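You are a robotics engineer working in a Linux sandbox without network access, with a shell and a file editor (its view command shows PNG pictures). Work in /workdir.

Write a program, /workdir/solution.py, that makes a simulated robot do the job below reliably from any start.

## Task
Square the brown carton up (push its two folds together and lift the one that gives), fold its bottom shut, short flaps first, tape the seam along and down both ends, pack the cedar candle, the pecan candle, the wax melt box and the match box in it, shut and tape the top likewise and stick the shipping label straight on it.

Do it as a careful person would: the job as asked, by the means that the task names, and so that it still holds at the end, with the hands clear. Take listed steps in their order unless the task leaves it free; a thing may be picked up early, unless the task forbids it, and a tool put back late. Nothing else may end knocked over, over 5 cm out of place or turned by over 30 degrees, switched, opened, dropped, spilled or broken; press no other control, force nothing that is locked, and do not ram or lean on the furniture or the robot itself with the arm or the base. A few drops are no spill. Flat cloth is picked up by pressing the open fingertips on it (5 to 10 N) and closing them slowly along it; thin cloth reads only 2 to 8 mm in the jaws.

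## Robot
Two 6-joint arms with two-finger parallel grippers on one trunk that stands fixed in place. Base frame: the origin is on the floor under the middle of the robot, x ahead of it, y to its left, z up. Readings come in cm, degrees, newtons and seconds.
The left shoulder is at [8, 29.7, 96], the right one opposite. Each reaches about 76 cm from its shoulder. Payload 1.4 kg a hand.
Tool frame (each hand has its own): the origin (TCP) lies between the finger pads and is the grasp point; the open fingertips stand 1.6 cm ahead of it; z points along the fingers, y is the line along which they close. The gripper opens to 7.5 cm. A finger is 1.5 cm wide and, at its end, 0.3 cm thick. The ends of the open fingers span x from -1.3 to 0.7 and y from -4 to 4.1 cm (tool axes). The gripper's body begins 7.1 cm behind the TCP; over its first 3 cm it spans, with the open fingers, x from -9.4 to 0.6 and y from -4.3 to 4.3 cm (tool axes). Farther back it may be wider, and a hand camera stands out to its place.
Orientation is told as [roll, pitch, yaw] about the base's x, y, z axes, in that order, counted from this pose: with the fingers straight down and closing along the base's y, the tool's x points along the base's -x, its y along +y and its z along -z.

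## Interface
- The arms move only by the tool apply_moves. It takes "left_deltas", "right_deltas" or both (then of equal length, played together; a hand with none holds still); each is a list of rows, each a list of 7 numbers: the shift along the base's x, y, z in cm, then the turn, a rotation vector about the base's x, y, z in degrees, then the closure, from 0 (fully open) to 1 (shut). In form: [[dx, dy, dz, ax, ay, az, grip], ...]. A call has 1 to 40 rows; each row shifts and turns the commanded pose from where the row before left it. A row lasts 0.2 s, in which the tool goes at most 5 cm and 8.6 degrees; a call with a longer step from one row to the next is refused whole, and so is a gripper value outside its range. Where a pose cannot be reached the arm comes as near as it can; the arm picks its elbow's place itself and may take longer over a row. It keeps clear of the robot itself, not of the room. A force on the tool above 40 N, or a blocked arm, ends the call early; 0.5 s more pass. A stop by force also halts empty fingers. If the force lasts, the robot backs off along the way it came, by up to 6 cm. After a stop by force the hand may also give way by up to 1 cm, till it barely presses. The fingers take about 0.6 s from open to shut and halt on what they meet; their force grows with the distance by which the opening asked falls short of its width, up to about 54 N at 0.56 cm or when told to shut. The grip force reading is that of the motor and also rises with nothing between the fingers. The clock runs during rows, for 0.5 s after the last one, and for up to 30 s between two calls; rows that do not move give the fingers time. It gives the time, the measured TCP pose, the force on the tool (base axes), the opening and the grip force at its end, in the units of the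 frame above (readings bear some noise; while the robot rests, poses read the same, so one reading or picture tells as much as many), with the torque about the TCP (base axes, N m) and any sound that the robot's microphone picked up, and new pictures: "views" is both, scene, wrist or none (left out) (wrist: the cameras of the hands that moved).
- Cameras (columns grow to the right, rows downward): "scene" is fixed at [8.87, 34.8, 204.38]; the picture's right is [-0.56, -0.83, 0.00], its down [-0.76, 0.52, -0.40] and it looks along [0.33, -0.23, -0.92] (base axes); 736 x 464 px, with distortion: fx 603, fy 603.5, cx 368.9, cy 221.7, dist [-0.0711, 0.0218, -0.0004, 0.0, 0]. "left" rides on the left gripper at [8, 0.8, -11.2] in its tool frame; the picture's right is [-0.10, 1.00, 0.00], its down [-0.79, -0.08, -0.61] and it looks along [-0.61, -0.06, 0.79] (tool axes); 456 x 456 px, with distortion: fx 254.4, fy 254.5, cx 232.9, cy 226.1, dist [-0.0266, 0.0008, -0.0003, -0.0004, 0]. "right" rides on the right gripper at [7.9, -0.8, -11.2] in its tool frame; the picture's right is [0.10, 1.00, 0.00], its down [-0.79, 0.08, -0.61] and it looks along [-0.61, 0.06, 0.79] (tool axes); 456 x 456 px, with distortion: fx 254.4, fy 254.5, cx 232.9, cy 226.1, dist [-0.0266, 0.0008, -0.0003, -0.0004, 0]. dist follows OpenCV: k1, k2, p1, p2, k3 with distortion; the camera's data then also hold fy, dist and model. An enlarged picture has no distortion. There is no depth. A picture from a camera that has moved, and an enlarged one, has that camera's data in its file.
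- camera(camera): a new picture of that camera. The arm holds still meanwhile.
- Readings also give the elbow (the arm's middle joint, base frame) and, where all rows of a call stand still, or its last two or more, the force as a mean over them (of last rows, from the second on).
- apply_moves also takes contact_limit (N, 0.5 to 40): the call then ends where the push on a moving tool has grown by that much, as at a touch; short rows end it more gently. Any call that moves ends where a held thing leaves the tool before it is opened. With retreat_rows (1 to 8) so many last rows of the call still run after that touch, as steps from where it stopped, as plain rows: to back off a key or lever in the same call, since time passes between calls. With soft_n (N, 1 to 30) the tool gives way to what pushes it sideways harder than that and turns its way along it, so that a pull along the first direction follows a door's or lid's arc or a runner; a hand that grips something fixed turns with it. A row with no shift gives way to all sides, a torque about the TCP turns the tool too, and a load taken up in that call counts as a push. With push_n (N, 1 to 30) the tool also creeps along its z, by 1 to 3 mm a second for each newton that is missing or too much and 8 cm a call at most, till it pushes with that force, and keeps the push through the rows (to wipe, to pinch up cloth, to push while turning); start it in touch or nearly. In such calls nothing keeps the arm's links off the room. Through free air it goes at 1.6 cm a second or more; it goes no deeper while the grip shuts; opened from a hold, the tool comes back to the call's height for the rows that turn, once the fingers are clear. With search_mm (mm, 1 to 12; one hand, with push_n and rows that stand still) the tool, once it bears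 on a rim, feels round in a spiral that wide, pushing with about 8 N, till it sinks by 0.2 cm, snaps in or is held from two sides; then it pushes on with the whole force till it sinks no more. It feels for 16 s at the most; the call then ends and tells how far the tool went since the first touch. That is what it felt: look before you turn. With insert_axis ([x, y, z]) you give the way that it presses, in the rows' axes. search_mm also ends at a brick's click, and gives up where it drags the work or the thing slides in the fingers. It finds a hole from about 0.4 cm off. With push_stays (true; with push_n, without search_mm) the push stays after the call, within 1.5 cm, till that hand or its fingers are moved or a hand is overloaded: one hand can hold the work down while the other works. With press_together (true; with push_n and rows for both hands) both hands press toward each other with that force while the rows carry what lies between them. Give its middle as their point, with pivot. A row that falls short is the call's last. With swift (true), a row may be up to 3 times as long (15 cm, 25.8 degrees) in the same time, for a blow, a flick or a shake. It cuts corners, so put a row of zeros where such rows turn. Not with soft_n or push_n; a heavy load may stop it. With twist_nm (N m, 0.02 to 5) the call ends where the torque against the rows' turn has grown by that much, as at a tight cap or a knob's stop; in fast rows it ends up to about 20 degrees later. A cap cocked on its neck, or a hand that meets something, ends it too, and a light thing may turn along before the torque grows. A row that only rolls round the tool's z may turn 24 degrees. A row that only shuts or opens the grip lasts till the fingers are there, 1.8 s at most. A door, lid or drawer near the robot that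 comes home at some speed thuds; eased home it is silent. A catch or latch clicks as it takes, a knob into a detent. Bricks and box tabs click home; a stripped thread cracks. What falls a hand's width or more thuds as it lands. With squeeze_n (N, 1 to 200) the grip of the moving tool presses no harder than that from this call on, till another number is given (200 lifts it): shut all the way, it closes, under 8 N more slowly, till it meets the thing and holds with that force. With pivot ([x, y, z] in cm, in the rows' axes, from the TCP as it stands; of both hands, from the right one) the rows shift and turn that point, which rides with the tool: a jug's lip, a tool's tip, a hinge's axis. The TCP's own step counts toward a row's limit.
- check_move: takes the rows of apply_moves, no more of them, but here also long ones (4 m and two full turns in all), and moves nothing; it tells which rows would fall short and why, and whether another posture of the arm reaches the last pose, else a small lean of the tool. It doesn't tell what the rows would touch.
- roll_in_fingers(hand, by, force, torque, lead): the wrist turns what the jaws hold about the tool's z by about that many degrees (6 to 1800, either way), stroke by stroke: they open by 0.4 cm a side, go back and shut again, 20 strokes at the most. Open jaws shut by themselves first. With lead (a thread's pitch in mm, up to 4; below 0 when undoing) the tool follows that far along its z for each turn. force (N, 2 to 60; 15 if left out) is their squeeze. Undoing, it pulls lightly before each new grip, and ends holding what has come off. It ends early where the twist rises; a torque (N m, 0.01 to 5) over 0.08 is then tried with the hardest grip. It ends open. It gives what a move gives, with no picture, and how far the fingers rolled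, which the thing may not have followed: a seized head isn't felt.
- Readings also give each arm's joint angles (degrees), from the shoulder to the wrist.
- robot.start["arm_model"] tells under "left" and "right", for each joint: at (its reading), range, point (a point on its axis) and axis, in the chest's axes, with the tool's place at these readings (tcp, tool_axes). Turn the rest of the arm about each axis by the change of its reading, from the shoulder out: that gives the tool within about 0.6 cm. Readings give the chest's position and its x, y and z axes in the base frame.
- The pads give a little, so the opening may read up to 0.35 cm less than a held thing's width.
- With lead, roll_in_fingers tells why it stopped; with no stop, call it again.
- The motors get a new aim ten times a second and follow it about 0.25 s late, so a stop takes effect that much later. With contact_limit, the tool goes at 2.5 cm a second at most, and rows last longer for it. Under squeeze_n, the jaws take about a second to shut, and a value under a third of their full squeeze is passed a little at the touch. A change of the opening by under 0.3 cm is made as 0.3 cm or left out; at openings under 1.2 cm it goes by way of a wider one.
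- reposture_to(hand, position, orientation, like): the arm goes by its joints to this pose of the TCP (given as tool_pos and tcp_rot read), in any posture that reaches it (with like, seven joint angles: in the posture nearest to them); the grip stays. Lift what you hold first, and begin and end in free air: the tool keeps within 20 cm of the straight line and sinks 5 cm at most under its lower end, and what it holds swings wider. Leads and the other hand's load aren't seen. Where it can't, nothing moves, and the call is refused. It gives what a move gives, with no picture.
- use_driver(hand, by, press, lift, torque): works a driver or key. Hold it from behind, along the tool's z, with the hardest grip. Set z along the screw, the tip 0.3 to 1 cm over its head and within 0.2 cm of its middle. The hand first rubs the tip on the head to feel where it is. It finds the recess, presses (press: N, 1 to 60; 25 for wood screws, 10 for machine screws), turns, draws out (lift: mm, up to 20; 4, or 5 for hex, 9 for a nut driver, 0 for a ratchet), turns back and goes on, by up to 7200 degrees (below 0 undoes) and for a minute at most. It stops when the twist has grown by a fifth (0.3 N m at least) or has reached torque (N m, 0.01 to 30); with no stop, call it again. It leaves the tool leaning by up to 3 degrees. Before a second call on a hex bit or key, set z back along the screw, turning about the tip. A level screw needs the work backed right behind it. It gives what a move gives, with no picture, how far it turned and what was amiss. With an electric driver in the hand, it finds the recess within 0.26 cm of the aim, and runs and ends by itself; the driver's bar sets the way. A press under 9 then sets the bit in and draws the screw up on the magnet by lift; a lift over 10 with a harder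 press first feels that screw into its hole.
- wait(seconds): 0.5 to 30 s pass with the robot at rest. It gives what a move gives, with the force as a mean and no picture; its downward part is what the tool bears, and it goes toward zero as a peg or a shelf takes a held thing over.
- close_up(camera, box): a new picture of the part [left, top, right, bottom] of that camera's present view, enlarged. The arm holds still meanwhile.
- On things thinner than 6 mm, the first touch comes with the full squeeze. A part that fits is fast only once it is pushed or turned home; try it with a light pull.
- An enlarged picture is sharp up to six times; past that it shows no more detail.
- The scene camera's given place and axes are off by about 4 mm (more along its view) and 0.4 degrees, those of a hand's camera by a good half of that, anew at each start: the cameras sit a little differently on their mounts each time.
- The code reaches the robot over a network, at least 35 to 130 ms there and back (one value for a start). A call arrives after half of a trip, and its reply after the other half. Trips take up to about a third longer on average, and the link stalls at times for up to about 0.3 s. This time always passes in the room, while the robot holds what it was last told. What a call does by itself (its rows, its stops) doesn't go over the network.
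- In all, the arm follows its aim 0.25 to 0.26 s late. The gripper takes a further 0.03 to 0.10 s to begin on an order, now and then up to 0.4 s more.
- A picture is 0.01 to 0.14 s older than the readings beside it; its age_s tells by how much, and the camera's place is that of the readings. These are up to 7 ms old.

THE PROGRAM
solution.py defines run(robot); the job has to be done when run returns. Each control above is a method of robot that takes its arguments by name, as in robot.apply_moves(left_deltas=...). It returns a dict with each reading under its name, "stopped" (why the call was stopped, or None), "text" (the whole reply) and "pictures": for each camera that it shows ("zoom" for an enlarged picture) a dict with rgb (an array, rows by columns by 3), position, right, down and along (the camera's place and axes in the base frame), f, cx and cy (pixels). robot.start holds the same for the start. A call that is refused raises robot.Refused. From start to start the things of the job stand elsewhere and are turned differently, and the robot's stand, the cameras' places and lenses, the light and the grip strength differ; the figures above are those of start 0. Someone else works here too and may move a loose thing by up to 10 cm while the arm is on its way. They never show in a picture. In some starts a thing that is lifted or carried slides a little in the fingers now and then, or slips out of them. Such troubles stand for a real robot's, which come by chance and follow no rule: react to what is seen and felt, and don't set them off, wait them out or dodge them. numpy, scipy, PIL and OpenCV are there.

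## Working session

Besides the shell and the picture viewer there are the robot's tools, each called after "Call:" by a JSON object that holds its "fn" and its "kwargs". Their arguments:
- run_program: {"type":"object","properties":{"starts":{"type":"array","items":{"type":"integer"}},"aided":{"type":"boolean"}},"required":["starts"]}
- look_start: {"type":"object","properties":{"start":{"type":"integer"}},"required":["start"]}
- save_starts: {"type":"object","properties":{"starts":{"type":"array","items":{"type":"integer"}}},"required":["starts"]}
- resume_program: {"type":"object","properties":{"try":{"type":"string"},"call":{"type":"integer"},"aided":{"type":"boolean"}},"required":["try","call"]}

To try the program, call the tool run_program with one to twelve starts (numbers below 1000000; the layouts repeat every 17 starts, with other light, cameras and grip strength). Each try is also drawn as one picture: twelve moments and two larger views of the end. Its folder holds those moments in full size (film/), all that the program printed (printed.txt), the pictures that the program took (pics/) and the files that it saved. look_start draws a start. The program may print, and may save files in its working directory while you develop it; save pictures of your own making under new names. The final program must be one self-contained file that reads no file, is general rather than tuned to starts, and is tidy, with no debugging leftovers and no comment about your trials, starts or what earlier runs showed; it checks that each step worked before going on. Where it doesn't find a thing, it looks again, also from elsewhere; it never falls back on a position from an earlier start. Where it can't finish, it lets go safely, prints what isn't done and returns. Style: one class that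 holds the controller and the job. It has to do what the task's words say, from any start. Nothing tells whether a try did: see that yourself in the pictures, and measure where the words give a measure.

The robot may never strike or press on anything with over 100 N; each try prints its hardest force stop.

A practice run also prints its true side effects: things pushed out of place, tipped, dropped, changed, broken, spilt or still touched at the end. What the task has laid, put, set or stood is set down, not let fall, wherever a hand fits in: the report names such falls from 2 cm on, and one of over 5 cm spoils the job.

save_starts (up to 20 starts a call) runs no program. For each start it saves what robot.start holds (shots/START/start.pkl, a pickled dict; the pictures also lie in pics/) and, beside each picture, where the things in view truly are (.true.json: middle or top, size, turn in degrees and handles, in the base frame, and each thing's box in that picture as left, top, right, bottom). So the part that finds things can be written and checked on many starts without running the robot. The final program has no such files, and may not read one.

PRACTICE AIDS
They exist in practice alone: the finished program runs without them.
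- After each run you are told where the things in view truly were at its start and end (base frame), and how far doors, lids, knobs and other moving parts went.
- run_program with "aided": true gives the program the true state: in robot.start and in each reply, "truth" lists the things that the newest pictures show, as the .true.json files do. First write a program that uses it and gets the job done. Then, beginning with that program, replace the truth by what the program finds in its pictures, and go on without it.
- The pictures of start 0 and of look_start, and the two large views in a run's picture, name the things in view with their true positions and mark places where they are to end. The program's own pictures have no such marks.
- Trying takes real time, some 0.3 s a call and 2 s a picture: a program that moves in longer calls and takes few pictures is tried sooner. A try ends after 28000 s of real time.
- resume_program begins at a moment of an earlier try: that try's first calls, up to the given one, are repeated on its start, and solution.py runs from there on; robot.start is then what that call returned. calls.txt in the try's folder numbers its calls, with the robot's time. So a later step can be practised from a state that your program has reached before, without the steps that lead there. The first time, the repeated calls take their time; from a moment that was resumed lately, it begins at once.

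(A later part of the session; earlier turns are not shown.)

```bash
cd /workdir && cat src/p2_see.py src/p3_open.py
```

```text
    # ---- looking

    def placed(self, camera, picture):
        """The picture with its camera where it truly is, and with the balls that cover the robot."""
        fix = self.scene_fix if camera == 'scene' else camera_error(camera, self.read(camera), self.errors[camera])
        balls = np.vstack([self.balls(hand, solve_joints(hand, self.measured(hand))[0]) for hand in SIDE])
        return {**moved_picture(picture, fix), 'balls': balls}

    def picture(self, camera, points=None):
        """A new picture; with points, enlarged to the part round them."""
        if points is None:
            return self.placed(camera, self.call('camera', camera=camera)['pictures'][camera])
        whole = self.placed(camera, self.scene if camera == 'scene' else self.lens(camera))
        pixels, size = project(whole, points), np.array(whole['rgb'].shape[1::-1]) - 1
        low, high = pixels.min(0).clip(0, size - 80), pixels.max(0).clip(80, size)
        box = [int(value) for value in (*low, *np.maximum(high, low + 80))]
        return self.placed(camera, self.call('close_up', camera=camera, box=box)['pictures']['zoom'])

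    def lens(self, hand):
        """A picture's data for this hand's camera at the pose that it reads now."""
        return moved_picture(self.lenses[hand], self.read(hand))

    def lookouts(self, hand, target, distance, steep=.65):
        """Poses with room from which the hand's camera has the target in the free part of its picture."""
        turns = self.random.uniform((-50, -65, -110), (50, 5, 110), (400, 3))
        R = Rotation.from_euler('XY', turns[:, :2], degrees=True).as_matrix() @ DOWN @ [spun(a)[:3, :3] for a in turns[:, 2]]
        poses = np.array([pose(target - r @ (CAMERA + distance * SIGHT), r) for r in R if r[2] @ SIGHT < -steep])
        q, margin = self.joints(hand, poses)
        free = (margin > 10) & (self.clearances(hand, q).min(-1) > FREE_AIR)
        return poses[free], q[free]

    def look_over(self, hand, target, distance=30):
        """Takes the hand to where it looks steeply down on the target."""
        for farther in (0, 6, 12):
            poses, q = self.lookouts(hand, target, distance + farther)
            if len(poses):
                way = np.abs(q - solve_joints(hand, self.aim[hand])[0]).max(1)
                return self.travel(hand, poses[np.argmin(poses[:, 2, :3] @ SIGHT + way / 600)])
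        raise RuntimeError(f'the {hand} hand has no room to look')

    def look_at_carton(self, flaps=(), doubt=1.5, hands=(), bent=1.):
        """Fits the carton's place, its walls' angle and these flaps' angles to new pictures. Gives how well they fit.

        Doubt: by how many cm it may have moved. Bent: by how many degrees its walls may have.
        """
        K, folds = self.carton, self.folds
        points = plate_points(carton_plates(K, folds, self.angle))
        pictures = [self.picture('scene', box_corners(pose(points.mean(0)), np.ptp(points, axis=0) / 2 + 2 + doubt))]
        if shown(pictures[0], points).mean() < .7:
            hands = [hand for hand in SIDE if shown(self.placed(hand, self.lens(hand)), points).mean() > .25]
        pictures += [self.picture(hand) for hand in hands]

        def state(p):
            changed = {**folds, **dict(zip(flaps, p[4:]))}
            upright = 0 if abs(K[2, 2]) > .7 else WIDTH / 2 * (sin(p[3]) - sin(self.angle))
            return pose((p[0], p[1], upright), np.eye(3)) @ turned(K, K[:3, 3], Z, p[2]), changed, p[3]

        guess = vec(0, 0, 0, self.angle, *(folds.get(flap, 0) for flap in flaps))
        spread = vec(1.5, 1.5, 5, bent, *[12] * len(flaps))
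        views = [(picture, card_likeness(picture, points[None])) for picture in pictures]
        guesses = [guess, np.r_[likeliest_shift(views, points, doubt), guess[3:]]]
        fit = lambda start: fit_boxes(views, lambda p: list(carton_plates(*state(p)).values()), start, spread, (4, 2, .8), self.random)
        p, quality = max(map(fit, guesses), key=lambda found: found[1])
        if flaps:
            unfolded = fit(np.r_[p[:4], guess[4:] - 44])
            self.log_('flap', [p[4], unfolded[0][4]], [10 * quality, 10 * unfolded[1]])
            p, quality = unfolded if unfolded[1] > quality + .02 else (p, quality)
        self.place_carton(*state(p))
        self.seen_(quality, len(views))
        return quality

    def carton_moved(self, **options):
        """Looks at the carton again, farther round if need be. True if it is not where it was."""
        before = self.carton
        if self.look_at_carton(**options) < GOOD_FIT:
            self.carton = before
            self.look_at_carton(**{**options, 'doubt': 12})
        return np.linalg.norm(apply(self.carton, np.diag((10, 7, 7))) - apply(before, np.diag((10, 7, 7))), axis=1).max() > 1.2

    def till_still(self, **options):
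        """Yields anew for as long as the carton is afterwards found to have been moved."""
        for _ in range(4):
            yield
            if not self.carton_moved(**options):
                return
        raise RuntimeError('the carton does not stay in its place')

    def find_carton(self):
        """Finds the flat carton in the scene camera's picture, or else in those of the hands."""
        for camera in ('scene', *SIDE):
            if camera in SIDE:
                self.look_over(camera, vec(42, 0, TABLE), 48)
            flat, score = flat_carton(self.picture(camera))
            if score > .45:
                self.place_carton(lying(flat, FLAT))
                if self.look_at_carton(hands=[camera] * (camera in SIDE), bent=.2) > .4:
                    return
            if camera in SIDE:
                self.park(camera)
        raise RuntimeError('the flat carton is not to be seen')

    def sight_of_carton(self, camera):
        """What a new picture shows of the carton: the hand's reading, the picture as read, and points on edges in it."""
        plates = carton_plates(self.carton, None, FLAT)
        points, boxes = plate_points(plates), list(plates.values())
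        picture = self.picture(camera, box_corners(pose(points.mean(0)), np.ptp(points, axis=0) / 2 + 3) if camera == 'scene' else None)
        pivot = picture['position'] if camera == 'scene' else self.measured(camera)[:3, 3]
        build = lambda p: [(inverse(nudge(p, pivot)) @ M, half) for M, half in boxes]
        spread = (.5, .5, .5, .5, .5, .5) if camera == 'scene' else (1, 1, 1, 3.5, 3.5, 3.5)
        p, quality = fit_boxes([(picture, card_likeness(picture, points[None]))], build, np.zeros(6), spread, (6, 2.5, 1, .5), self.random, .7)
        numbers, local, normals, _ = visible_edges(picture, build(p), .7)
        if quality < .45 or len(numbers) < 60:
            return None
        return (camera, camera in SIDE and self.read(camera), picture, on_boxes(boxes, numbers, local),
                project(picture, on_boxes(build(p), numbers, local)), normals)

    def calibrate(self):
        """Looks at the flat carton from several postures, and works out the arms' errors and the cameras'."""
        K = self.carton
        sights = [self.sight_of_carton('scene')]
        for hand in SIDE:
            poses, q = map(np.concatenate, zip(*(self.lookouts(hand, apply(K, (along * SIDE[hand], 0, 0)), distance)
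                                                 for along, distance in ((7, 30), (0, 36), (7, 38)))))
            if len(poses) < 6:
                raise RuntimeError(f'the {hand} hand has no room to look at the carton')
            q = q / (15, 15, 20, 25, 35, 70)
            chosen = [np.linalg.norm(q - np.median(q, axis=0), axis=1).argmin()]
            while len(chosen) < 6:
                chosen.append(np.linalg.norm(q[:, None] - q[chosen], axis=-1).min(1).argmax())
            for k in sorted(chosen, key=lambda k: q[k, 5]):
                self.travel(hand, poses[k], gap=0)
                sights.append(self.sight_of_carton(hand))
            self.park(hand, K[:3, 3])
        sights = [sight for sight in sights if sight]
        p, misfits = solve_errors(sights, K[:3, 3])
        self.log_('calibration', p * 10, misfits)
        if min(sum(sight[0] == hand and misfit < 3.5 for sight, misfit in zip(sights, misfits)) for hand in SIDE) < 3:
            return False
        self.scene_fix = nudge(p[3:9], self.scene['position'])
        for hand, errors in zip(SIDE, p[9:].reshape(2, -1)):
            self.errors[hand], self.aim[hand] = errors, true_pose(hand, self.aim[hand], errors)
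        self.place_carton(nudge(vec(p[0], p[1], 0, 0, 0, p[2]), K[:3, 3]) @ K)
        self.overviews = [moved_picture(picture, camera_error(camera, read, self.errors[camera]))
                          for camera, read, picture, *_ in sights if camera in SIDE]
        return True

    def find_bench(self):
        """Finds the table's near edge and the board that leans at its back."""
        xs, ys = np.arange(10, 90, .5), self.carton[1, 3] + np.arange(-35, 35, .5)
        points = grid(np.eye(4), xs, ys, TABLE)
        pictures = [self.picture('scene'), *self.overviews]
        visible = np.array([shown(picture, points) for picture in pictures])
        red, blue, light = np.moveaxis([seen_at(picture, tint(picture), points) for picture in pictures], -1, 0)
        share = lambda found: (found & visible).sum(0) / np.maximum(visible.sum(0), 1)
        brown, white = share(red - blue > .28), share((red - blue < .28) & (light > 4.8))
        ahead = xs > self.carton[0, 3]
        rise = lambda profile: np.convolve(profile, np.repeat([1, -1], 5), 'same')
        self.edge = xs[np.where(ahead | (xs < 13), -9, rise((brown > .75).mean(1))).argmax()]
        foot = np.where(ahead & (xs < 86), rise((white > .5).mean(1)), -9).argmax()
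        across = ys[cv2.blur(white[foot + 1:foot + 4].mean(0)[None], (5, 1))[0] > .5]
        if len(across) < 20:
            across = ys
        self.world['table'] = (pose((self.edge + 50, 0, TABLE - 20)), vec(50, 120, 20))
        self.world['board'] = (pose((xs[foot], (across[0] + across[-1]) / 2, TABLE), rot(Y, 35)) @ pose((0, 0, 16)),
                               vec(.3, np.ptp(across) / 2, 16))
        self.bench = vec((self.edge + xs[foot]) / 2, self.carton[1, 3], TABLE)

    def spot(self, picture, colour, shape, near, radius):
        """The place near a point at which the picture shows this shape in this colour, or None."""
        found = [(misfit + .01 * far, M) for misfit, M in sightings(picture, colour, shape)
                 if misfit < .16 and (far := np.linalg.norm(M[:2, 3] - near[:2])) < radius]
        return min(found, key=lambda sight: sight[0])[1] if found else None

    def see_items(self, picture, names=tuple(ITEMS)):
        """Notes where the picture shows these things. Gives the names of those that it shows."""
        seen = []
        for name in names:
            colour, shape, size = ITEMS[name]
            near = self.items[name][:3, 3] if name in self.items else vec(self.bench[0], self.carton[1, 3] + 30, TRAY)
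            M = self.spot(picture, colour, shape + TRAY * Z, near, 14 if name in self.items else 30)
            if M is not None:
                was = heading(self.items.get(name, M)[:, 0])
                yaw = was + ('candle' not in name) * wrap(heading(M[:, 0]) - was, 180)
                self.place_item(name, pose((*M[:2, 3], TRAY + size[2] / 2), rot(Z, yaw)))
                seen.append(name)
        return seen

    def fit_gun(self, pictures, place, spread):
        """Of the poses that place makes of some parameters, the one that fits the gun's red parts, and how well it does."""
        views = [(picture, colour_likeness(picture, 'red')) for picture in pictures]
        p, quality = fit_boxes(views, lambda p: [(place(p) @ M, half) for M, half in GUN_RED], np.zeros(len(spread)), spread,
                               (4, 1.5, .5), self.random, .5)
        return place(p), quality

    def see_gun(self, picture):
        """Notes where the picture shows the gun lying. False if it does not show it."""
        height = TABLE + GUN_HEIGHT
        hubs, handles = ([M[:3, 3] for misfit, M in sightings(picture, 'red', shape) if misfit < .25]
                         for shape in (disc(HUB_RADIUS, 0, 0, height + HUB[2]), block(13, 2.2, height - 1.1, height + 1.1)))
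        span = (HUB - HANDLE) * (1, 1, 0)
        guesses = [pose((hub + handle) / 2 + height * Z) @ spun(heading(hub - handle) - heading(span)) @ pose(-(HUB + HANDLE) / 2 * (1, 1, 0))
                   for hub in hubs for handle in handles if abs(np.linalg.norm(hub - handle) - np.linalg.norm(span)) < 1.2]
        for guess in guesses[:3] + [self.gun] * (self.gun is not None):
            H, quality = self.fit_gun([picture], lambda p: guess @ pose((p[0], p[1], 0)) @ spun(p[2]), (1.5, 1.5, 8))
            self.log_('gun', H, quality * 10)
            if quality > .65:
                self.place_gun(H)
                return True
        return False

    def see_label(self, picture):
        """Notes where the picture shows the label on its feeder. False if it does not show it."""
        near = vec(self.bench[0], self.carton[1, 3] - 28, 0) if self.label is None else self.label[:3, 3]
        M = self.spot(picture, 'white', block(LABEL_LENGTH, LABEL_WIDTH, LABEL_HEIGHT, LABEL_HEIGHT), near, 25)
        if M is not None:
            self.label = pose(M[:3, 3] + LABEL_HEIGHT * Z) @ spun(wrap(heading(M[:, 0]), 180))
            self.world['feeder'] = (self.label @ pose((1.4, 0, -3.75)), vec(7.2, 6, 3.75))
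        return M is not None

    def see_cloth(self, picture):
        """Notes the heap of cloth beside the gun as something to keep clear of."""
        points = grid(np.eye(4), np.arange(15, 75.), np.arange(20, 100.), TABLE + 2)
        heap = points[(seen_at(picture, colour_masks(picture, 'teal')[2].astype(np.uint8), points) > 0) & shown(picture, points)]
        if len(heap) > 30:
            low, high = np.quantile(heap, (.01, .99), axis=0) + vec((0, 0, -2), (0, 8, 5))
            self.world['cloth'] = (pose((low + high) / 2), (high - low) / 2)

    def seek(self, hand, see, places, what, distance=32):
        """Looks from above each of the places in turn till the thing is seen."""
        for place in places:
            self.look_over(hand, place, distance)
            if see(self.picture(hand)):
                return
        raise RuntimeError(f'the {what} is not to be seen')

    def survey(self):
        """Finds the carton, calibrates the arms on it, and finds the other things."""
        self.world['unknown'] = (pose((70, 0, TABLE)), vec(50, 120, 8))
        for hand in SIDE:
            self.park(hand)
        for _ in range(3):
            self.find_carton()
            self.world['board'] = (pose((self.carton[0, 3] + REACH + 3, 0, TABLE), rot(Y, 35)) @ pose((0, 0, 16)), vec(.3, 40, 16))
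            if self.calibrate():
                break
        else:
            raise RuntimeError('the hand cameras do not agree on the carton')
        self.find_bench()
        whole = self.picture('scene')
        for see in (self.see_items, self.see_gun, self.see_label):
            see(whole)
        beside = lambda *steps: [self.bench + (x, y, 3) for y in steps for x in (0, -6)]
        known = lambda M: [] if M is None else [M[:3, 3]]
        self.seek('right', self.see_label, known(self.label) + beside(-28, -36), 'label', 28)
        self.park('right', self.bench)
        self.seek('left', lambda picture: self.see_cloth(picture) or self.see_gun(picture), known(self.gun) + beside(50, 58, 42), 'tape gun', 42)
        self.gun_home = self.gun
        middle = [np.mean([M[:3, 3] for M in self.items.values()], 0)] * 2 if self.items else []
        self.seek('left', lambda picture: self.see_items(picture) and len(self.items) == len(ITEMS), middle + beside(30, 38), 'goods')
        middle = np.mean([M[:2, 3] for M in self.items.values()], 0)
        self.world['tray'] = (pose((*middle, TABLE + .6), self.items['wax melt box'][:3, :3]), vec(9.5, 8.5, .6))
        del self.world['unknown']

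    # ---- squaring the carton up

    def best(self, options, score, what):
        """The option with the highest score, which is its room in cm."""
        room, choice = max(((score(option), k) for k, option in enumerate(options)))
        self.log_(what, options[choice], room)
        if room < -1.5:
            raise RuntimeError(f'no room to {what}')
        return options[choice]

    def fold_pose(self, hand, flat, angle, along, outward, standoff=0., lean=None):
        """The pose of a shut hand at its fold of the carton, whose short walls stand at this angle."""
        if hand == 'left':
            point = (along, LENGTH / 2 + .7 + standoff, np.interp(angle, [80, 95], [0, .5]))
            usual = -np.clip(angle - 66, 27, 50)
        else:
            out, down = np.interp(angle, [0, 90, 125], [0, .6, 1.2]), np.interp(angle, [0, 20, 90], [0, .4, .8])
            point = (along, -LENGTH / 2 - WIDTH * cos(angle) - standoff - out, WIDTH * sin(angle) - down)
            usual = np.interp(angle, [15, 80], [0, -12])
        return tip_pose(apply(flat, point), leaning(heading(flat[:, 0]), outward, usual if lean is None else lean))

    def opening_place(self, flat):
        """Where the carton has room to be bent over, near where it lies."""
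        def room(frame):
            clear = min(self.clear_of(plate_points(carton_plates(lying(frame, a), angle=a))) for a in (70, OVERBEND))
            hands = [self.room(hand, [self.fold_pose(hand, frame, angle, 0, 26 - 4 * SIDE[hand]) for angle in (90, 125)], 0,
                               ('arm', 'table', 'carton')) for hand in SIDE]
            return min(2.5, clear, *hands) - .03 * np.linalg.norm(frame[:2, 3] - (middle, 0))
        middle = np.clip(44, self.edge + 11, self.bench[0] + 3)
        frames = [pose((middle + x, self.bench[1] + y, TABLE), rot(Z, yaw)) for x in (-3, 0, 3)
                  for y in (-5, -2, 1, 4) for yaw in (0, heading(flat[:, 0]) / 2)]
        return self.best(frames, room, 'open the carton')

    def fold_stances(self, flat):
        """Where along the folds the hands meet them, how far the carton is first pushed left, and how the hands lean."""
        def stances(option):
            along, shift = option

            def room(hand, outward):
                entry = self.fold_pose(hand, flat, 0, along, outward, ENTRY_GAP, ENTRY_LEAN[hand])
                path = [shifted(entry, 6 * Z), entry, self.fold_pose(hand, flat, 0, along, outward, SIDE[hand] * shift)]
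                return min(2.5, self.room(hand, path, 0, ('arm', 'table', 'carton'))) - .01 * abs(outward - 12)
            return {hand: max((room(hand, outward), outward) for outward in (0, 10, 20, 30)) for hand in SIDE}

        along, shift = self.best(list(itertools.product((-2.5, 0, 2.5), (.5, 1.5, 2.5))), lambda option: min(
            stances(option).values())[0] - .1 * abs(option[0]) - .2 * option[1], 'reach the folds')
        return along, shift, {hand: stance[1] for hand, stance in stances((along, shift)).items()}

    def meet_folds(self):
        """Feels for the table beside each fold with the shut fingers, and pushes the carton against the left ones."""
        entry = lambda hand: self.fold_pose(hand, flat, 0, along, outward[hand], ENTRY_GAP, ENTRY_LEAN[hand])
        for _ in self.till_still(hands=SIDE, bent=.2):
            flat = lying_frame(self.carton, self.angle)
            along, shift, outward = self.fold_stances(flat)
            for hand in SIDE:
                self.travel(hand, shifted(entry(hand), 7 * Z), gap=0)
        flat = lying_frame(self.carton, self.angle)
        across = flat[:3, 1]
        self.follow({hand: [shifted(entry(hand), 3 * Z)] for hand in SIDE}, step=1.5)
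        places = {hand: shifted(entry(hand), self.lag(hand) * (1, 1, 0)) for hand in SIDE}
        self.follow({hand: [shifted(M, 3 * Z), shifted(M, -1.2 * Z)] for hand, M in places.items()}, step=1.2, hold=2)
        floor = {hand: self.tip(hand)[2] - TABLE for hand in SIDE}
        stand = lambda hand: shifted(self.fold_pose(hand, flat, 0, along, outward[hand]), floor[hand] * Z)
        flat = shifted(flat, across * shift)
        if shift > .5:
            self.move('left', shifted(self.aim['left'], 2 * Z), shifted(stand('left'), .8 * Z), step=1)
        for push in (4, 9):
            self.follow({'left': [loaded('left', stand('left'), -(push - 4) * across - 8 * Z)],
                         'right': [loaded('right', stand('right'), push * across - 3 * Z)]}, step=.7, hold=2)
        self.note_('met', list(floor.values()), self.span())
        return flat, along, floor, outward

    def span(self):
        return np.linalg.norm(self.tip('left') - self.tip('right'))

    def raise_walls(self):
        """Pushes the folds together, lifts the right one, and takes the walls past upright."""
        flat, along, floor, outward = self.meet_folds()
        goal = self.opening_place(flat)

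        def pushing(angle, push, slid=0., lift=0., drag=0.):
            frame = blend(flat, goal, slid)
            leans = {'left': np.interp(slid, [0, 1], [outward['left'], 22]),
                     'right': np.interp(angle, [15, 75], [outward['right'], 30])}
            left, right = (shifted(self.fold_pose(hand, frame, angle, along, leans[hand]), floor[hand] * Z) for hand in SIDE)
            force = push * unit(apply(left, FINGERTIP) - apply(right, FINGERTIP))
            extra = drag * unit(goal[:3, 3] - flat[:3, 3]) - np.interp(angle, [75, 90], [6, 0]) * Z
            return loaded('left', left, extra - force * (1, 1, 0)), loaded('right', shifted(right, lift * Z), force)

        def run(*states, **options):
            self.follow(dict(zip(SIDE, zip(*states))), **options)

        if self.gripped(LENGTH + WIDTH + .5, 1.3):
            run(pushing(0, 8), pushing(0, 8, lift=2.2), pushing(0, 30, lift=2.2), step=.8, turn=2, hold=3)
            run(pushing(14, 19), pushing(30, 14), step=.7, turn=2)
            self.note_('30', self.span())
        if not self.gripped(34.3, 1.2) or self.tip('right')[2] < TABLE + 4:
            run(pushing(10, 3), step=1)
            self.follow({hand: [shifted(M, SIDE[hand] * 1.5 * flat[:3, 1] + rise * Z) for rise in (1, 8)]
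                         for hand in SIDE for M in [self.measured(hand)]})
            return
        run(*(pushing(angle, push) for angle, push in ((45, 10), (60, 7.5), (75, 6), (85, 5), (95, 4.5))), step=1, turn=3)
        run(pushing(95, 4.5, .05, drag=2), pushing(95, 4.5, 1, drag=2), step=1, turn=3)
        run(pushing(110, 4.5, 1), pushing(124, 4.5, 1), step=1, turn=3, hold=3)
        self.note_('124')
        run(pushing(110, 2, 1), pushing(95, 1, 1), pushing(80, 0, 1), step=1.5, turn=3)
        across = goal[:3, 1]
        self.follow({'left': [shifted(self.aim['left'], 3 * across), shifted(self.aim['left'], 7 * across + 9 * Z)],
                     'right': [shifted(self.aim['right'], -6 * across), shifted(self.aim['right'], 6 * Z - 7 * across)]})
        self.place_carton(lying(goal, 80), angle=80)

    def gripped(self, span, slack):
        """Whether the two hands' fingertips are so far apart."""
        return abs(self.span() - span) < slack

    def bend_over(self, farthest):
        """Presses on top of the lying carton and takes it over to the farthest angle."""
        angle, flat = self.angle, lying_frame(self.carton, self.angle)
        way, across = np.sign(farthest - angle), flat[:3, 1]

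        def on_top(at, press, push=0., lift=0.):
            point = apply(flat, (0, 4 - LENGTH / 2 - WIDTH * cos(at), WIDTH * sin(at) + 2 * CARD + lift))
            return loaded('right', tip_pose(point, leaning(heading(flat[:, 0]), 22, 0)), way * push * across - press * Z)

        self.travel('right', on_top(angle, 0, lift=4), gap=2)
        self.move('right', on_top(angle, 4, 1), step=1)
        self.move('right', *(on_top(at, np.interp(past, [-15, 0, 30, 60], [6, 9, 8, 6]), np.interp(past, [-15, 10, 40], [2.5, 3, 0]))
                             for at in np.linspace(angle, farthest, 8)[1:] for past in [way * (at - 90)]), step=1, hold=3)
        self.note_('bent')
        self.move('right', *(on_top(90 + part * (farthest - 90), 3 * part) for part in (.75, .5, .25, .1)),
                  on_top(90, 0, lift=4), step=1)
        self.place_carton(lying(flat, 88), angle=88)

    def square_up(self):
        """Opens the flat carton, and bends it so far over that it springs back square."""
        for _ in range(4):
            self.raise_walls()
            self.look_at_carton(doubt=4, bent=10)
            if self.angle > 50:
                break
        else:
            raise RuntimeError('the carton does not open')
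        farthest = 124
        for _ in range(4):
            if abs(self.angle - 90) < 2.5:
                return
            farthest = min(farthest + 1.5 * (90 - self.angle), 155) if self.angle < 90 else 72 - 1.5 * (self.angle - 90)
            self.bend_over(farthest)
            self.look_at_carton(doubt=3, bent=6)
        if abs(self.angle - 90) > 6:
            raise RuntimeError('the carton does not stay square')
```

```bash
cd /workdir && cat src/p4_turn.py src/p5_fold.py src/p6_gun.py
```

```text
    # ---- turning the carton

    def pinch_pose(self, hand, K, grip, lean, swing, standoff=0.):
        """The pose of a shut hand whose fingertips meet a short wall at the grip (y, z in the carton's frame)."""
        side = SIDE[hand]
        R = rot(Z, heading(K[:3, 0]) - 90) @ rot(Y, -swing) @ rot(X, -side * lean) @ DOWN
        return tip_pose(apply(K, (side * (LENGTH / 2 + CARD + .2 + standoff), *grip)), R)

    def pinch_path(self, hand, way, grip, style):
        """The hand's poses along the carton's way. Style: its lean off the wall, its swing at first and at last."""
        lean, first, last = style
        return [self.pinch_pose(hand, K, grip, lean, swing) for K, swing in zip(way, np.linspace(first, last, len(way)))]

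    def pinch_style(self, hand, way, grip):
        """The most room that the hand has along the carton's way, and the style that gives it and helps the turn."""
        styles = np.array(list(itertools.product((32, 40, 50), *[range(-30, 61, 15)] * 2)))
        ends = lambda style: [self.pinch_pose(hand, K, grip, style[0], swing, 3) for K, swing in zip(way[[0, -1]], style[1:])]
        paths = [[first, *self.pinch_path(hand, way, grip, style), last] for style in styles for first, last in [ends(style)]]
        room = np.minimum(self.rooms(hand, paths, 0, ['carton'], give=5)[0], 2)
        turn = wrap(np.diff([heading((K[2, 2], K[2, 1])) for K in way])).sum()
        score = room - .008 * np.abs(styles[:, 1] - styles[:, 2] - turn) - np.abs(styles - (40, 15, 15)) @ (.02, .002, .002)
        return room[score.argmax()], styles[score.argmax()]

    def carry(self, goal, grip, lift=1.):
        """Takes the carton between two fingertips, on which it can turn, and sets it down at the goal."""
        corners = plate_corners(carton_plates(np.eye(4), self.folds))
        off = lambda hand, K, end, standoff: self.pinch_pose(hand, K, grip, style[hand][0], style[hand][end], standoff)
        for _ in self.till_still():
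            found = {hand: self.pinch_style(hand, carry_path(self.carton, goal, corners, lift, 5), grip) for hand in SIDE}
            style = {hand: found[hand][1] for hand in SIDE}
            self.log_('pinch', list(style.values()), [found[hand][0] for hand in SIDE])
            if min(room for room, _ in found.values()) < -1.5:
                raise RuntimeError('no room to hold the carton')
            for hand in SIDE:
                self.travel(hand, off(hand, self.carton, 1, 3), gap=0)
        K = self.carton
        way = carry_path(K, goal, corners, lift)
        self.follow({hand: [off(hand, K, 1, 1)] for hand in SIDE}, step=1)
        lags = {hand: self.lag(hand) - K[:3, 0] * (self.lag(hand) @ K[:3, 0]) for hand in SIDE}
        paths = {hand: [loaded(hand, shifted(M, lags[hand]), -SIDE[hand] * PINCH * at[:3, 0])
                        for at, M in zip(way, self.pinch_path(hand, way, grip, style[hand]))] for hand in SIDE}
        self.follow({hand: [shifted(off(hand, K, 1, 0), lags[hand]), paths[hand][0]] for hand in SIDE}, step=.8, hold=2)
        self.note_('held', self.span())
        if self.gripped(LENGTH + 1.1, 1.2):
            for part in (slice(1, 4), slice(4, 7), slice(7, 10), slice(10, 12)):
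                self.follow({hand: path[part] for hand, path in paths.items()}, step=1, turn=3, hold=1)
                self.note_(part.stop)
            self.follow({hand: [shifted(path[-1], -.4 * Z)] for hand, path in paths.items()}, step=.5, hold=2)
            self.note_('down')
            self.follow({hand: [off(hand, goal, 2, 3.5)] for hand in SIDE}, step=.8)
            self.place_carton(goal)
        else:
            self.follow({hand: [off(hand, K, 1, 3.5)] for hand in SIDE}, step=.8)

    def see_tumbled(self, before):
        """Finds the carton where it was set down, or else between there and where it was, whichever way up."""
        expected, angle, found = self.carton, self.angle, []
        if self.look_at_carton(doubt=4, bent=3) > GOOD_FIT:
            return
        upright = [K @ spun(-90 * quarters(K), 0) for K in (before, expected)]
        for share, turns in itertools.product((1, 0), range(4)):
            self.place_carton(standing(blend(*upright, share) @ spun(90 * turns, 0), self.folds), angle=angle)
            found.append((self.look_at_carton(doubt=10, bent=3), self.carton, self.angle))
        quality, K, angle = max(found, key=lambda sight: sight[0])
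        self.place_carton(K, angle=angle)
        if quality < GOOD_FIT - .1:
            raise RuntimeError('the carton is lost from sight')

    def stand_carton(self, goal, slack=2.5):
        """Brings the carton to this pose: a quarter turn at a time, and then by sliding it."""
        for _ in range(7):
            K, turns = self.carton, (quarters(goal) - quarters(self.carton)) % 4
            if turns == 2:
                halfway = blend(K @ spun(180, 0), goal, .5)
                step = self.best([standing(shifted(halfway, (x, 0, 0)) @ spun(turn, 0), self.folds) for turn in (90, -90)
                                  for x in (-4, -2, 0, 2, 4)], self.carton_room, 'turn the carton over')
            elif turns or np.linalg.norm(apply(K, np.diag((10, 7, 7))) - apply(goal, np.diag((10, 7, 7))), axis=1).max() > slack:
                step = goal
            else:
                return
            self.carry(step, 3 * step[2, 1:3] if turns else (0, 2), lift=min(turns, 1))
            self.see_tumbled(K)
        raise RuntimeError('the carton does not come to stand in its place')

    def carton_room(self, K, folds=None):
        """How much room the carton has at this pose, from the things round it and from the table's edge."""
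        points = plate_points(carton_plates(K, self.folds if folds is None else folds))
        return min(self.clear_of(points), points[:, 0].min() - self.edge + (4 if quarters(K) == 2 else 6))

    # ---- folding the flaps

    def folding_styles(self, flap, angles):
        """For each hand: how much room it has to take this flap through these angles, and in which style."""
        (wall, end), K = flap, self.carton
        half, name = WALLS[wall] / 2 - 2, f'carton {wall} {end}'
        styles = np.array(list(itertools.product(np.linspace(-half, half, 7), range(0, 360, 10), (0, 5, 10), (5, 12, 20), (-20, 0, 20))))
        styles = styles[np.abs(cos(styles[:, 1])) > .45]
        paths = np.stack([palm_pose(K, end, wall, styles, angle) for angle in (angles[0], *angles)], 1)
        paths[:, 0, 2, 3] += 3
        touched = [carton_plates(K, {flap: angle})[name] for angle in (angles[0], *angles)]
        cost = np.abs(styles - (0, 0, 3, 8, 0)) @ (.04, 0, .03, .02, .01) + .6 * sin(styles[:, 1]) ** 2
        scores = {hand: np.minimum(self.rooms(hand, paths, 0, [name], touched, 6)[0], 1.2) - cost for hand in SIDE}
        return {hand: (score.max(), styles[score.argmax()]) for hand, score in scores.items()}

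    def fold(self, flap):
        """Lays the fingers flat on a flap's edge and strokes it over, pressing so that the carton stays in place."""
        wall, end = flap
        angles = np.linspace(self.folds.get(flap, 0), 84, 6)
        palm = lambda angle: palm_pose(self.carton, end, wall, style, angle)
        for _ in self.till_still():
            found = self.folding_styles(flap, angles)
            hand = max(SIDE, key=lambda hand: found[hand][0])
            room, style = found[hand]
            self.log_(f'fold {wall} {hand}', style, [found[hand][0] for hand in SIDE])
            if room < -2:
                raise RuntimeError(f'no room to fold the {wall} flap')
            self.park(OTHER[hand], self.carton[:3, 3])
            self.travel(hand, shifted(palm(angles[0]), 3 * Z), gap=0)
        inward = (self.carton @ flap_frame(wall, end))[:3, 1]
        self.move(hand, shifted(palm(angles[0]), 1.3 * Z), step=1)
        offset = self.lag(hand) * (.7, .7, 0)
        for angle in angles:
            push = WALLS[wall] / LENGTH * np.interp(angle, [0, 20, 60], [13, 14, 9])
            slant = np.interp(angle, [0, 20, 45, 85], [5, 15, 15, 0])
            at = shifted(palm(angle), offset)
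            self.move(hand, loaded(hand, at, push * (inward * sin(slant) - Z * cos(slant)), apply(at, PALM)), step=.6, turn=3)
            self.note_(int(angle), hs=[hand])
        self.move(hand, palm(70), palm(55), shifted(palm(40), 2 * Z), step=1.2)
        self.place_carton(self.carton, {flap: 46})
        self.look_at_carton([flap], doubt=3)

    def creasing_pose(self, flap, style, depth, middle):
        """The pose of a hand astride a wall. Style: the place along the wall, the lean along it and at first across it, the roll."""
        along, lean, across, roll = style
        R = spun(across * np.interp(depth, [-8, CREASE_DEPTH], [1, .15]), 0) @ spun(lean, 1) @ pose(R=DOWN) @ spun(roll)
        return self.carton @ flap_frame(*flap) @ tip_pose(vec(along, middle, -depth), R[:3, :3])

    def crease(self, flap):
        """Pinches a half-folded flap against the inside of its wall, so that it springs back no farther than level."""
        styles = np.array(list(itertools.product(np.arange(-4, 5), np.arange(-35, 36, 7), (-25, -12, 0, 12, 25), (0, 180))))
        stages = (-8, .8), (-5.5, .8), (-1, 1.6), (CREASE_DEPTH, 1.6), (CREASE_DEPTH, .4)
        for _ in self.till_still():
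            paths = [[self.creasing_pose(flap, style, *stage) for stage in stages] for style in styles]
            scores = {hand: np.minimum(self.rooms(hand, paths, 4, ('carton left', 'carton right'))[0], 2)
                      - np.abs(styles) @ (.03, .01, .01, 0) for hand in SIDE}
            hand = max(SIDE, key=lambda hand: scores[hand].max() + .3 * SIDE[hand] * np.sign(paths[0][0][1, 3] - self.carton[1, 3]))
            style = styles[scores[hand].argmax()]
            self.log_(f'crease {hand}', style, [scores[hand].max() for hand in SIDE])
            self.park(OTHER[hand], self.carton[:3, 3])
            self.travel(hand, self.creasing_pose(flap, style, *stages[0]), gap=6)
        above, near, level, down, pinched = (self.creasing_pose(flap, style, *stage) for stage in stages)
        self.move(hand, near, step=1.5)
        lag = self.lag(hand)
        self.move(hand, *(loaded(hand, shifted(M, lag), -5 * Z) for M in (level, down)), step=.8)
        self.note_('astride', hs=[hand])
        for _ in range(3):
            if self.move(hand, loaded(hand, shifted(pinched, lag), -5 * Z), gap=0, step=.3, hold=5, squeeze_n=25):
                break
        self.note_('pinched', hs=[hand])
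        creased = .55 < self.gap(hand) < 1.6
        self.move(hand, shifted(down, lag), gap=6, step=.4)
        self.move(hand, above, step=1.5)
        if creased:
            self.place_carton(self.carton, {flap: 90})
        self.look_at_carton([flap] * (not creased), doubt=3)

    def fold_shut(self, end):
        """Stands the carton with this end up, and folds that end's flaps in, the short ones first."""
        place = self.work_place(end)
        for wall in ('left', 'right', *LONG_WALLS):
            flap = (wall, end)
            for enough in (35,) * 6 if wall in LONG_WALLS else (80, 80, 80, 75, 65, 65):
                if self.folds.get(flap, 0) > enough:
                    break
                self.stand_carton(place, 2.5 if wall == 'left' and flap not in self.folds else 6)
                (self.fold if self.folds.get(flap, 0) <= 35 else self.crease)(flap)
            else:
                raise RuntimeError(f'the {wall} flap does not stay folded')

    # ---- handling the tape gun

    def place_gun(self, H):
        self.gun = H
        self.world['gun head'] = (H @ pose((8.5, 1.7, 0)), vec(9.3, 6.3, GUN_HEIGHT))
        self.world['gun handle'] = (H @ pose((-6.5, 0, 0)), vec(6.5, 1.3, 1.5))

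    def hold_gun(self, grip):
        """Notes that the left hand has this pose in the gun's frame."""
        self.grip = grip
        self.weight['left'] = (GUN_WEIGHT, apply(inverse(grip), GUN_CENTRE))
        self.load['left'] = moved_balls(inverse(grip), GUN_BALLS)

    def see_grip(self):
        """Sees how the gun sits in the fingers."""
        M, grip = self.measured('left'), self.grip
        H, quality = self.fit_gun([self.picture('left')], lambda p: M @ nudge(p, np.zeros(3)) @ inverse(grip), (.6, .1, .4, 1, 10, 1))
        self.log_('grip', rotvec((inverse(grip) @ inverse(H) @ M)[:3, :3]), quality * 10)
        if quality > .5:
            self.hold_gun(inverse(H) @ M)

    def take_gun(self, grip):
        self.travel('left', backed(self.gun @ grip, 12), gap=4.5)
        self.see_gun(self.picture('left'))
        at = self.gun @ grip
        self.move('left', backed(at, 4), step=1.5)
        self.move('left', shifted(at, self.lag('left')), step=1.5)
        self.move('left', gap=0, hold=3, squeeze_n=200)
        if not 1.6 < self.gap('left') < 3 and not self.dry:
            raise RuntimeError('the gun is not in the hand')
        if self.pics: self.picture('left')
        del self.world['gun head'], self.world['gun handle']
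        self.hold_gun(grip)
        self.move('left', shifted(at, 7 * Z), step=1.2)

    def lay_gun(self, H):
        at = H @ self.grip
        self.travel('left', shifted(at, 7 * Z))
        self.move('left', shifted(at, 2 * Z), step=1.5)
        at = shifted(at, self.lag('left') * (1, 1, 0))
        self.move('left', at, step=.7)
        self.weight['left'] = (0., np.zeros(3))
        self.move('left', at, step=.7)
        self.move('left', gap=4.5, hold=3)
        self.load['left'] = np.zeros((0, 4))
        self.move('left', backed(at, 9))
        self.place_gun(H)

    def gun_room(self, H, grip):
        """How much room the gun has when it lies there, and the hand that takes it with this grip."""
        return min(self.clear_of(moved_balls(H, GUN_BALLS), ('table', 'gun')),
                   self.room('left', [backed(H @ grip, 9), H @ grip, shifted(H @ grip, 7 * Z)], 4.5, ('arm', 'gun', 'table')))

    def gun_rest(self):
        """A place near the table's edge where the gun lies so that either grip reaches it."""
        room = lambda H: min(2, self.gun_room(H, CARRY_GRIP), self.gun_room(H, WORK_GRIP)) + .02 * (H[0, 3] - self.edge)
        return self.best([pose((self.edge + x, self.gun_home[1, 3] + aside, TABLE + GUN_HEIGHT), rot(Z, yaw)) for x in (2, 4, 7, 10)
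                          for aside in (0, 2, 4, 6, 8) for yaw in (-15, -22, -29, -36, -43)], room, 'lay the gun down')

    # ---- taping

    def roller_pose(self, seam, along, height, lean, forward=0., down=0.):
        """The left hand's command that has the gun's roller at this place by the seam, pushing along it and down."""
        H = gun_on(seam, along, height, lean)
        return loaded('left', H @ self.grip, forward * seam[:3, 0] - down * Z, apply(H, ROLLER))

    def holding(self, seam, astride):
        """The right hand's poses above the flaps and pressing on them, astride the seam or beside it, clear of the gun."""
        if astride:
            styles = [((along, 0), rot(Y, -lean) @ DOWN @ rot(Z, roll)) for along in (-5, -6.5) for lean in (30, 20, 40) for roll in (0, 180)]
        else:
            styles = [((along, -5.5), rot(Z, off) @ rot(Y, -lean) @ DOWN @ rot(Z, roll)) for along in (-3, -5, -7)
                      for lean in (40, 50, 58) for off in (30, 45, 60) for roll in (45, 90)]
        paths = np.array([[seam @ tip_pose(vec(*place, height), R) for height in (7.5 if astride else 3, 0)] for place, R in styles])
        room, balls = self.rooms('right', paths, 3 * astride, ['carton'], give=8)
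        guns = [gun_on(seam, *point[:3]) @ WORK_GRIP for point in (ONTO_THE_TOP if astride else UP_THE_WALL) + DOWN_THE_WALL]
        for q in solve_joints('left', densified(guns, 4, 30))[0]:
            bare = arm_gap(balls[:, 1, -len(LINK_GUARD):], arm_balls('left', q, hand_balls('left', 2)))
            room = np.minimum(room, np.minimum(bare - 5.5, arm_gap(balls[:, 1], self.balls('left', q))))
        self.log_('hold', np.minimum(room, 2).argmax(), room.max())
        if room.max() < 0:
            raise RuntimeError('no room to hold the flaps down')
        return paths[np.minimum(room, 2).argmax()]

    def hold_flaps(self, end, astride):
        """Presses the long flaps shut with the right hand, and the carton onto the table."""
        for _ in self.till_still():
            above, down = self.holding(seam_frame(self.carton, end), astride)
            self.travel('right', above, gap=7.5 * astride)
        above, down = self.holding(seam_frame(self.carton, end), astride)
        self.move('right', above, step=1)
        down = shifted(down, self.lag('right') * (.7, .7, 0))
        for height, gap, push in ((3, 7.5, 5), (1.5, 5, 14), (0, 3, 18)) if astride else ((0, 0, 4), (0, 0, 18)):
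            self.move('right', loaded('right', shifted(down, height * Z), -push * Z), gap=gap, step=.6)
        self.place_carton(self.carton, {(wall, end): 90 for wall in LONG_WALLS})

    def work_place(self, end):
        """Where the carton stands, with this end up, so that the hands can fold and tape it."""
        folds = {(wall, -1): 90 * (end > 0) for wall in WALLS}
        gun = np.vstack([hand_balls('left', 2.2), moved_balls(inverse(WORK_GRIP), GUN_BALLS)])
        things = [box for name, box in self.world.items() if not name.startswith(('carton', 'gun'))]

        def room(K):
            guns = np.array([gun_on(seam_frame(K, end), *point[:3]) @ WORK_GRIP for point in UP_THE_WALL + DOWN_THE_WALL + CUT])
            q, margin = self.joints('left', guns, 5)
            taping = min(margin.min() / 5, *(box_gap(arm_balls('left', q, gun), box).min() for box in things))
            pinching = [self.rooms(hand, [[self.pinch_pose(hand, K, (0, 2 * end), 32, swing, 2)] for swing in (0, 20, 40, 55)], 0,
                                   ('table', 'carton'), give=5)[0].max() for hand in SIDE]
            return (min(3, self.carton_room(K, folds), taping, *pinching)
                    - .04 * np.linalg.norm(K[:2, 3] - (45, 0)) - .06 * heading(K[:, 0]) + 2)
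        return self.best([standing(pose((x, y, 0), rot(Z, yaw) @ np.diag([1., end, end])), folds) for x in range(39, 52, 2)
                          for y in range(-10, 11, 3) for yaw in (36, 41, 46)], room, 'work on the carton')

    def roller_at(self, seam):
        return apply(inverse(seam) @ self.measured('left') @ inverse(self.grip), ROLLER)

    def roll(self, seam, way):
        """Rolls on from the first point of the way, leading the soft arm by what it trails and easing off where it sticks."""
        places = np.array([(along, 0, height) for along, height, *_ in way])
        push = unit(vec(way[0][3], 0, -way[0][4]))
        seam = seam @ pose(.7 * push * np.clip((self.roller_at(seam) - places[0]) @ push, -1.5, 1.5))
        lead, aside = .6, 0.
        for point, place, onward in zip(way[1:], places[1:], unit(np.diff(places, axis=0))):
            for share in (1, 1, .5, 0, -.7):
                at = self.roller_pose(seam @ pose(lead * onward + aside * Y), *point[:3], *share * vec(*point[3:]))
                self.move('left', at, step=.6, turn=3, hold=0)
                off = place - self.roller_at(seam)
                lead, aside = np.clip(lead + .7 * off @ onward, .3, 3), np.clip(aside + .5 * off[1], -1.5, 1.5)
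                if off @ onward < .5:
                    break
            self.log_('', [], [share, off[1]]) if share < 1 or abs(off[1]) > 1 else None

    def lay_strip(self, end, whole):
        """Rolls a strip of tape to the far end of the seam and down the wall, from the near wall or from the middle; cuts it."""
        away, near, touch, *way = (UP_THE_WALL if whole else ONTO_THE_TOP) + DOWN_THE_WALL
        self.hold_flaps(end, not whole)
        self.look_at_carton()
        seam = seam_frame(self.carton, end)
        self.travel('left', self.roller_pose(seam, *away))
        self.see_grip()
        self.move('left', self.roller_pose(seam, *near), step=1)
        self.rep('near', seam)
        self.move('left', self.roller_pose(seam, *touch), self.roller_pose(seam, *way[0]), step=.5, hold=3)
        self.rep('touch', seam)
        self.roll(seam, way)
        for point in CUT:
            self.move('left', self.roller_pose(seam, *point), step=.5, turn=3, hold=0)
            self.rep(fm(point[:3], 0), seam)
        self.move('right', self.measured('right'), shifted(self.measured('right'), 3 * Z), step=.7)
        self.note_('let go', hs=['right'])

    def tape_lies(self, end, whole):
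        """Whether pictures show tape along the far half of the seam, or along all of it and down the near wall."""
        self.park('right', self.carton[:3, 3])
        self.carton_moved()
        seam = seam_frame(self.carton, end)
        share = tape_share(self.picture('scene', box_corners(seam, (14, 10, 1))), seam, np.arange(-10 if whole else 5, 10, .5))
        self.log_('tape', [], share)
        if not whole or share < .8:
            return share > .8
        wall = seam @ pose((-LENGTH / 2 - CARD, 0, 0)) @ spun(-90, 1)
        poses = np.concatenate([self.lookouts('right', wall[:3, 3], distance, .3)[0] for distance in (22, 25, 28, 31)])
        self.travel('right', poses[np.argmin(poses[:, :3, :3] @ SIGHT @ wall[:3, 2])])
        share = tape_share(self.picture('right'), wall, np.arange(-3.5, -.9, .5))
        self.log_('wall', [], share)
        return share > .8

    def tape_shut(self, end):
        """Tacks the long flaps down with a short strip, and lays one along the whole seam and down both walls."""
        self.stand_carton(self.work_place(end))
        self.park('right', self.carton[:3, 3])
        if self.gun_room(self.gun, WORK_GRIP) < 0:
            self.take_gun(CARRY_GRIP)
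            self.lay_gun(self.gun_rest())
        self.take_gun(WORK_GRIP)
        for whole in (False, True):
            for _ in range(3):
                self.lay_strip(end, whole)
                if self.tape_lies(end, whole):
                    break
            else:
                raise RuntimeError('the tape does not lie on the seam')
        self.see_grip()
        self.lay_gun(self.gun)

    def put_gun_back(self):
        self.take_gun(CARRY_GRIP)
        self.lay_gun(self.gun_home)
        self.park('left')
```

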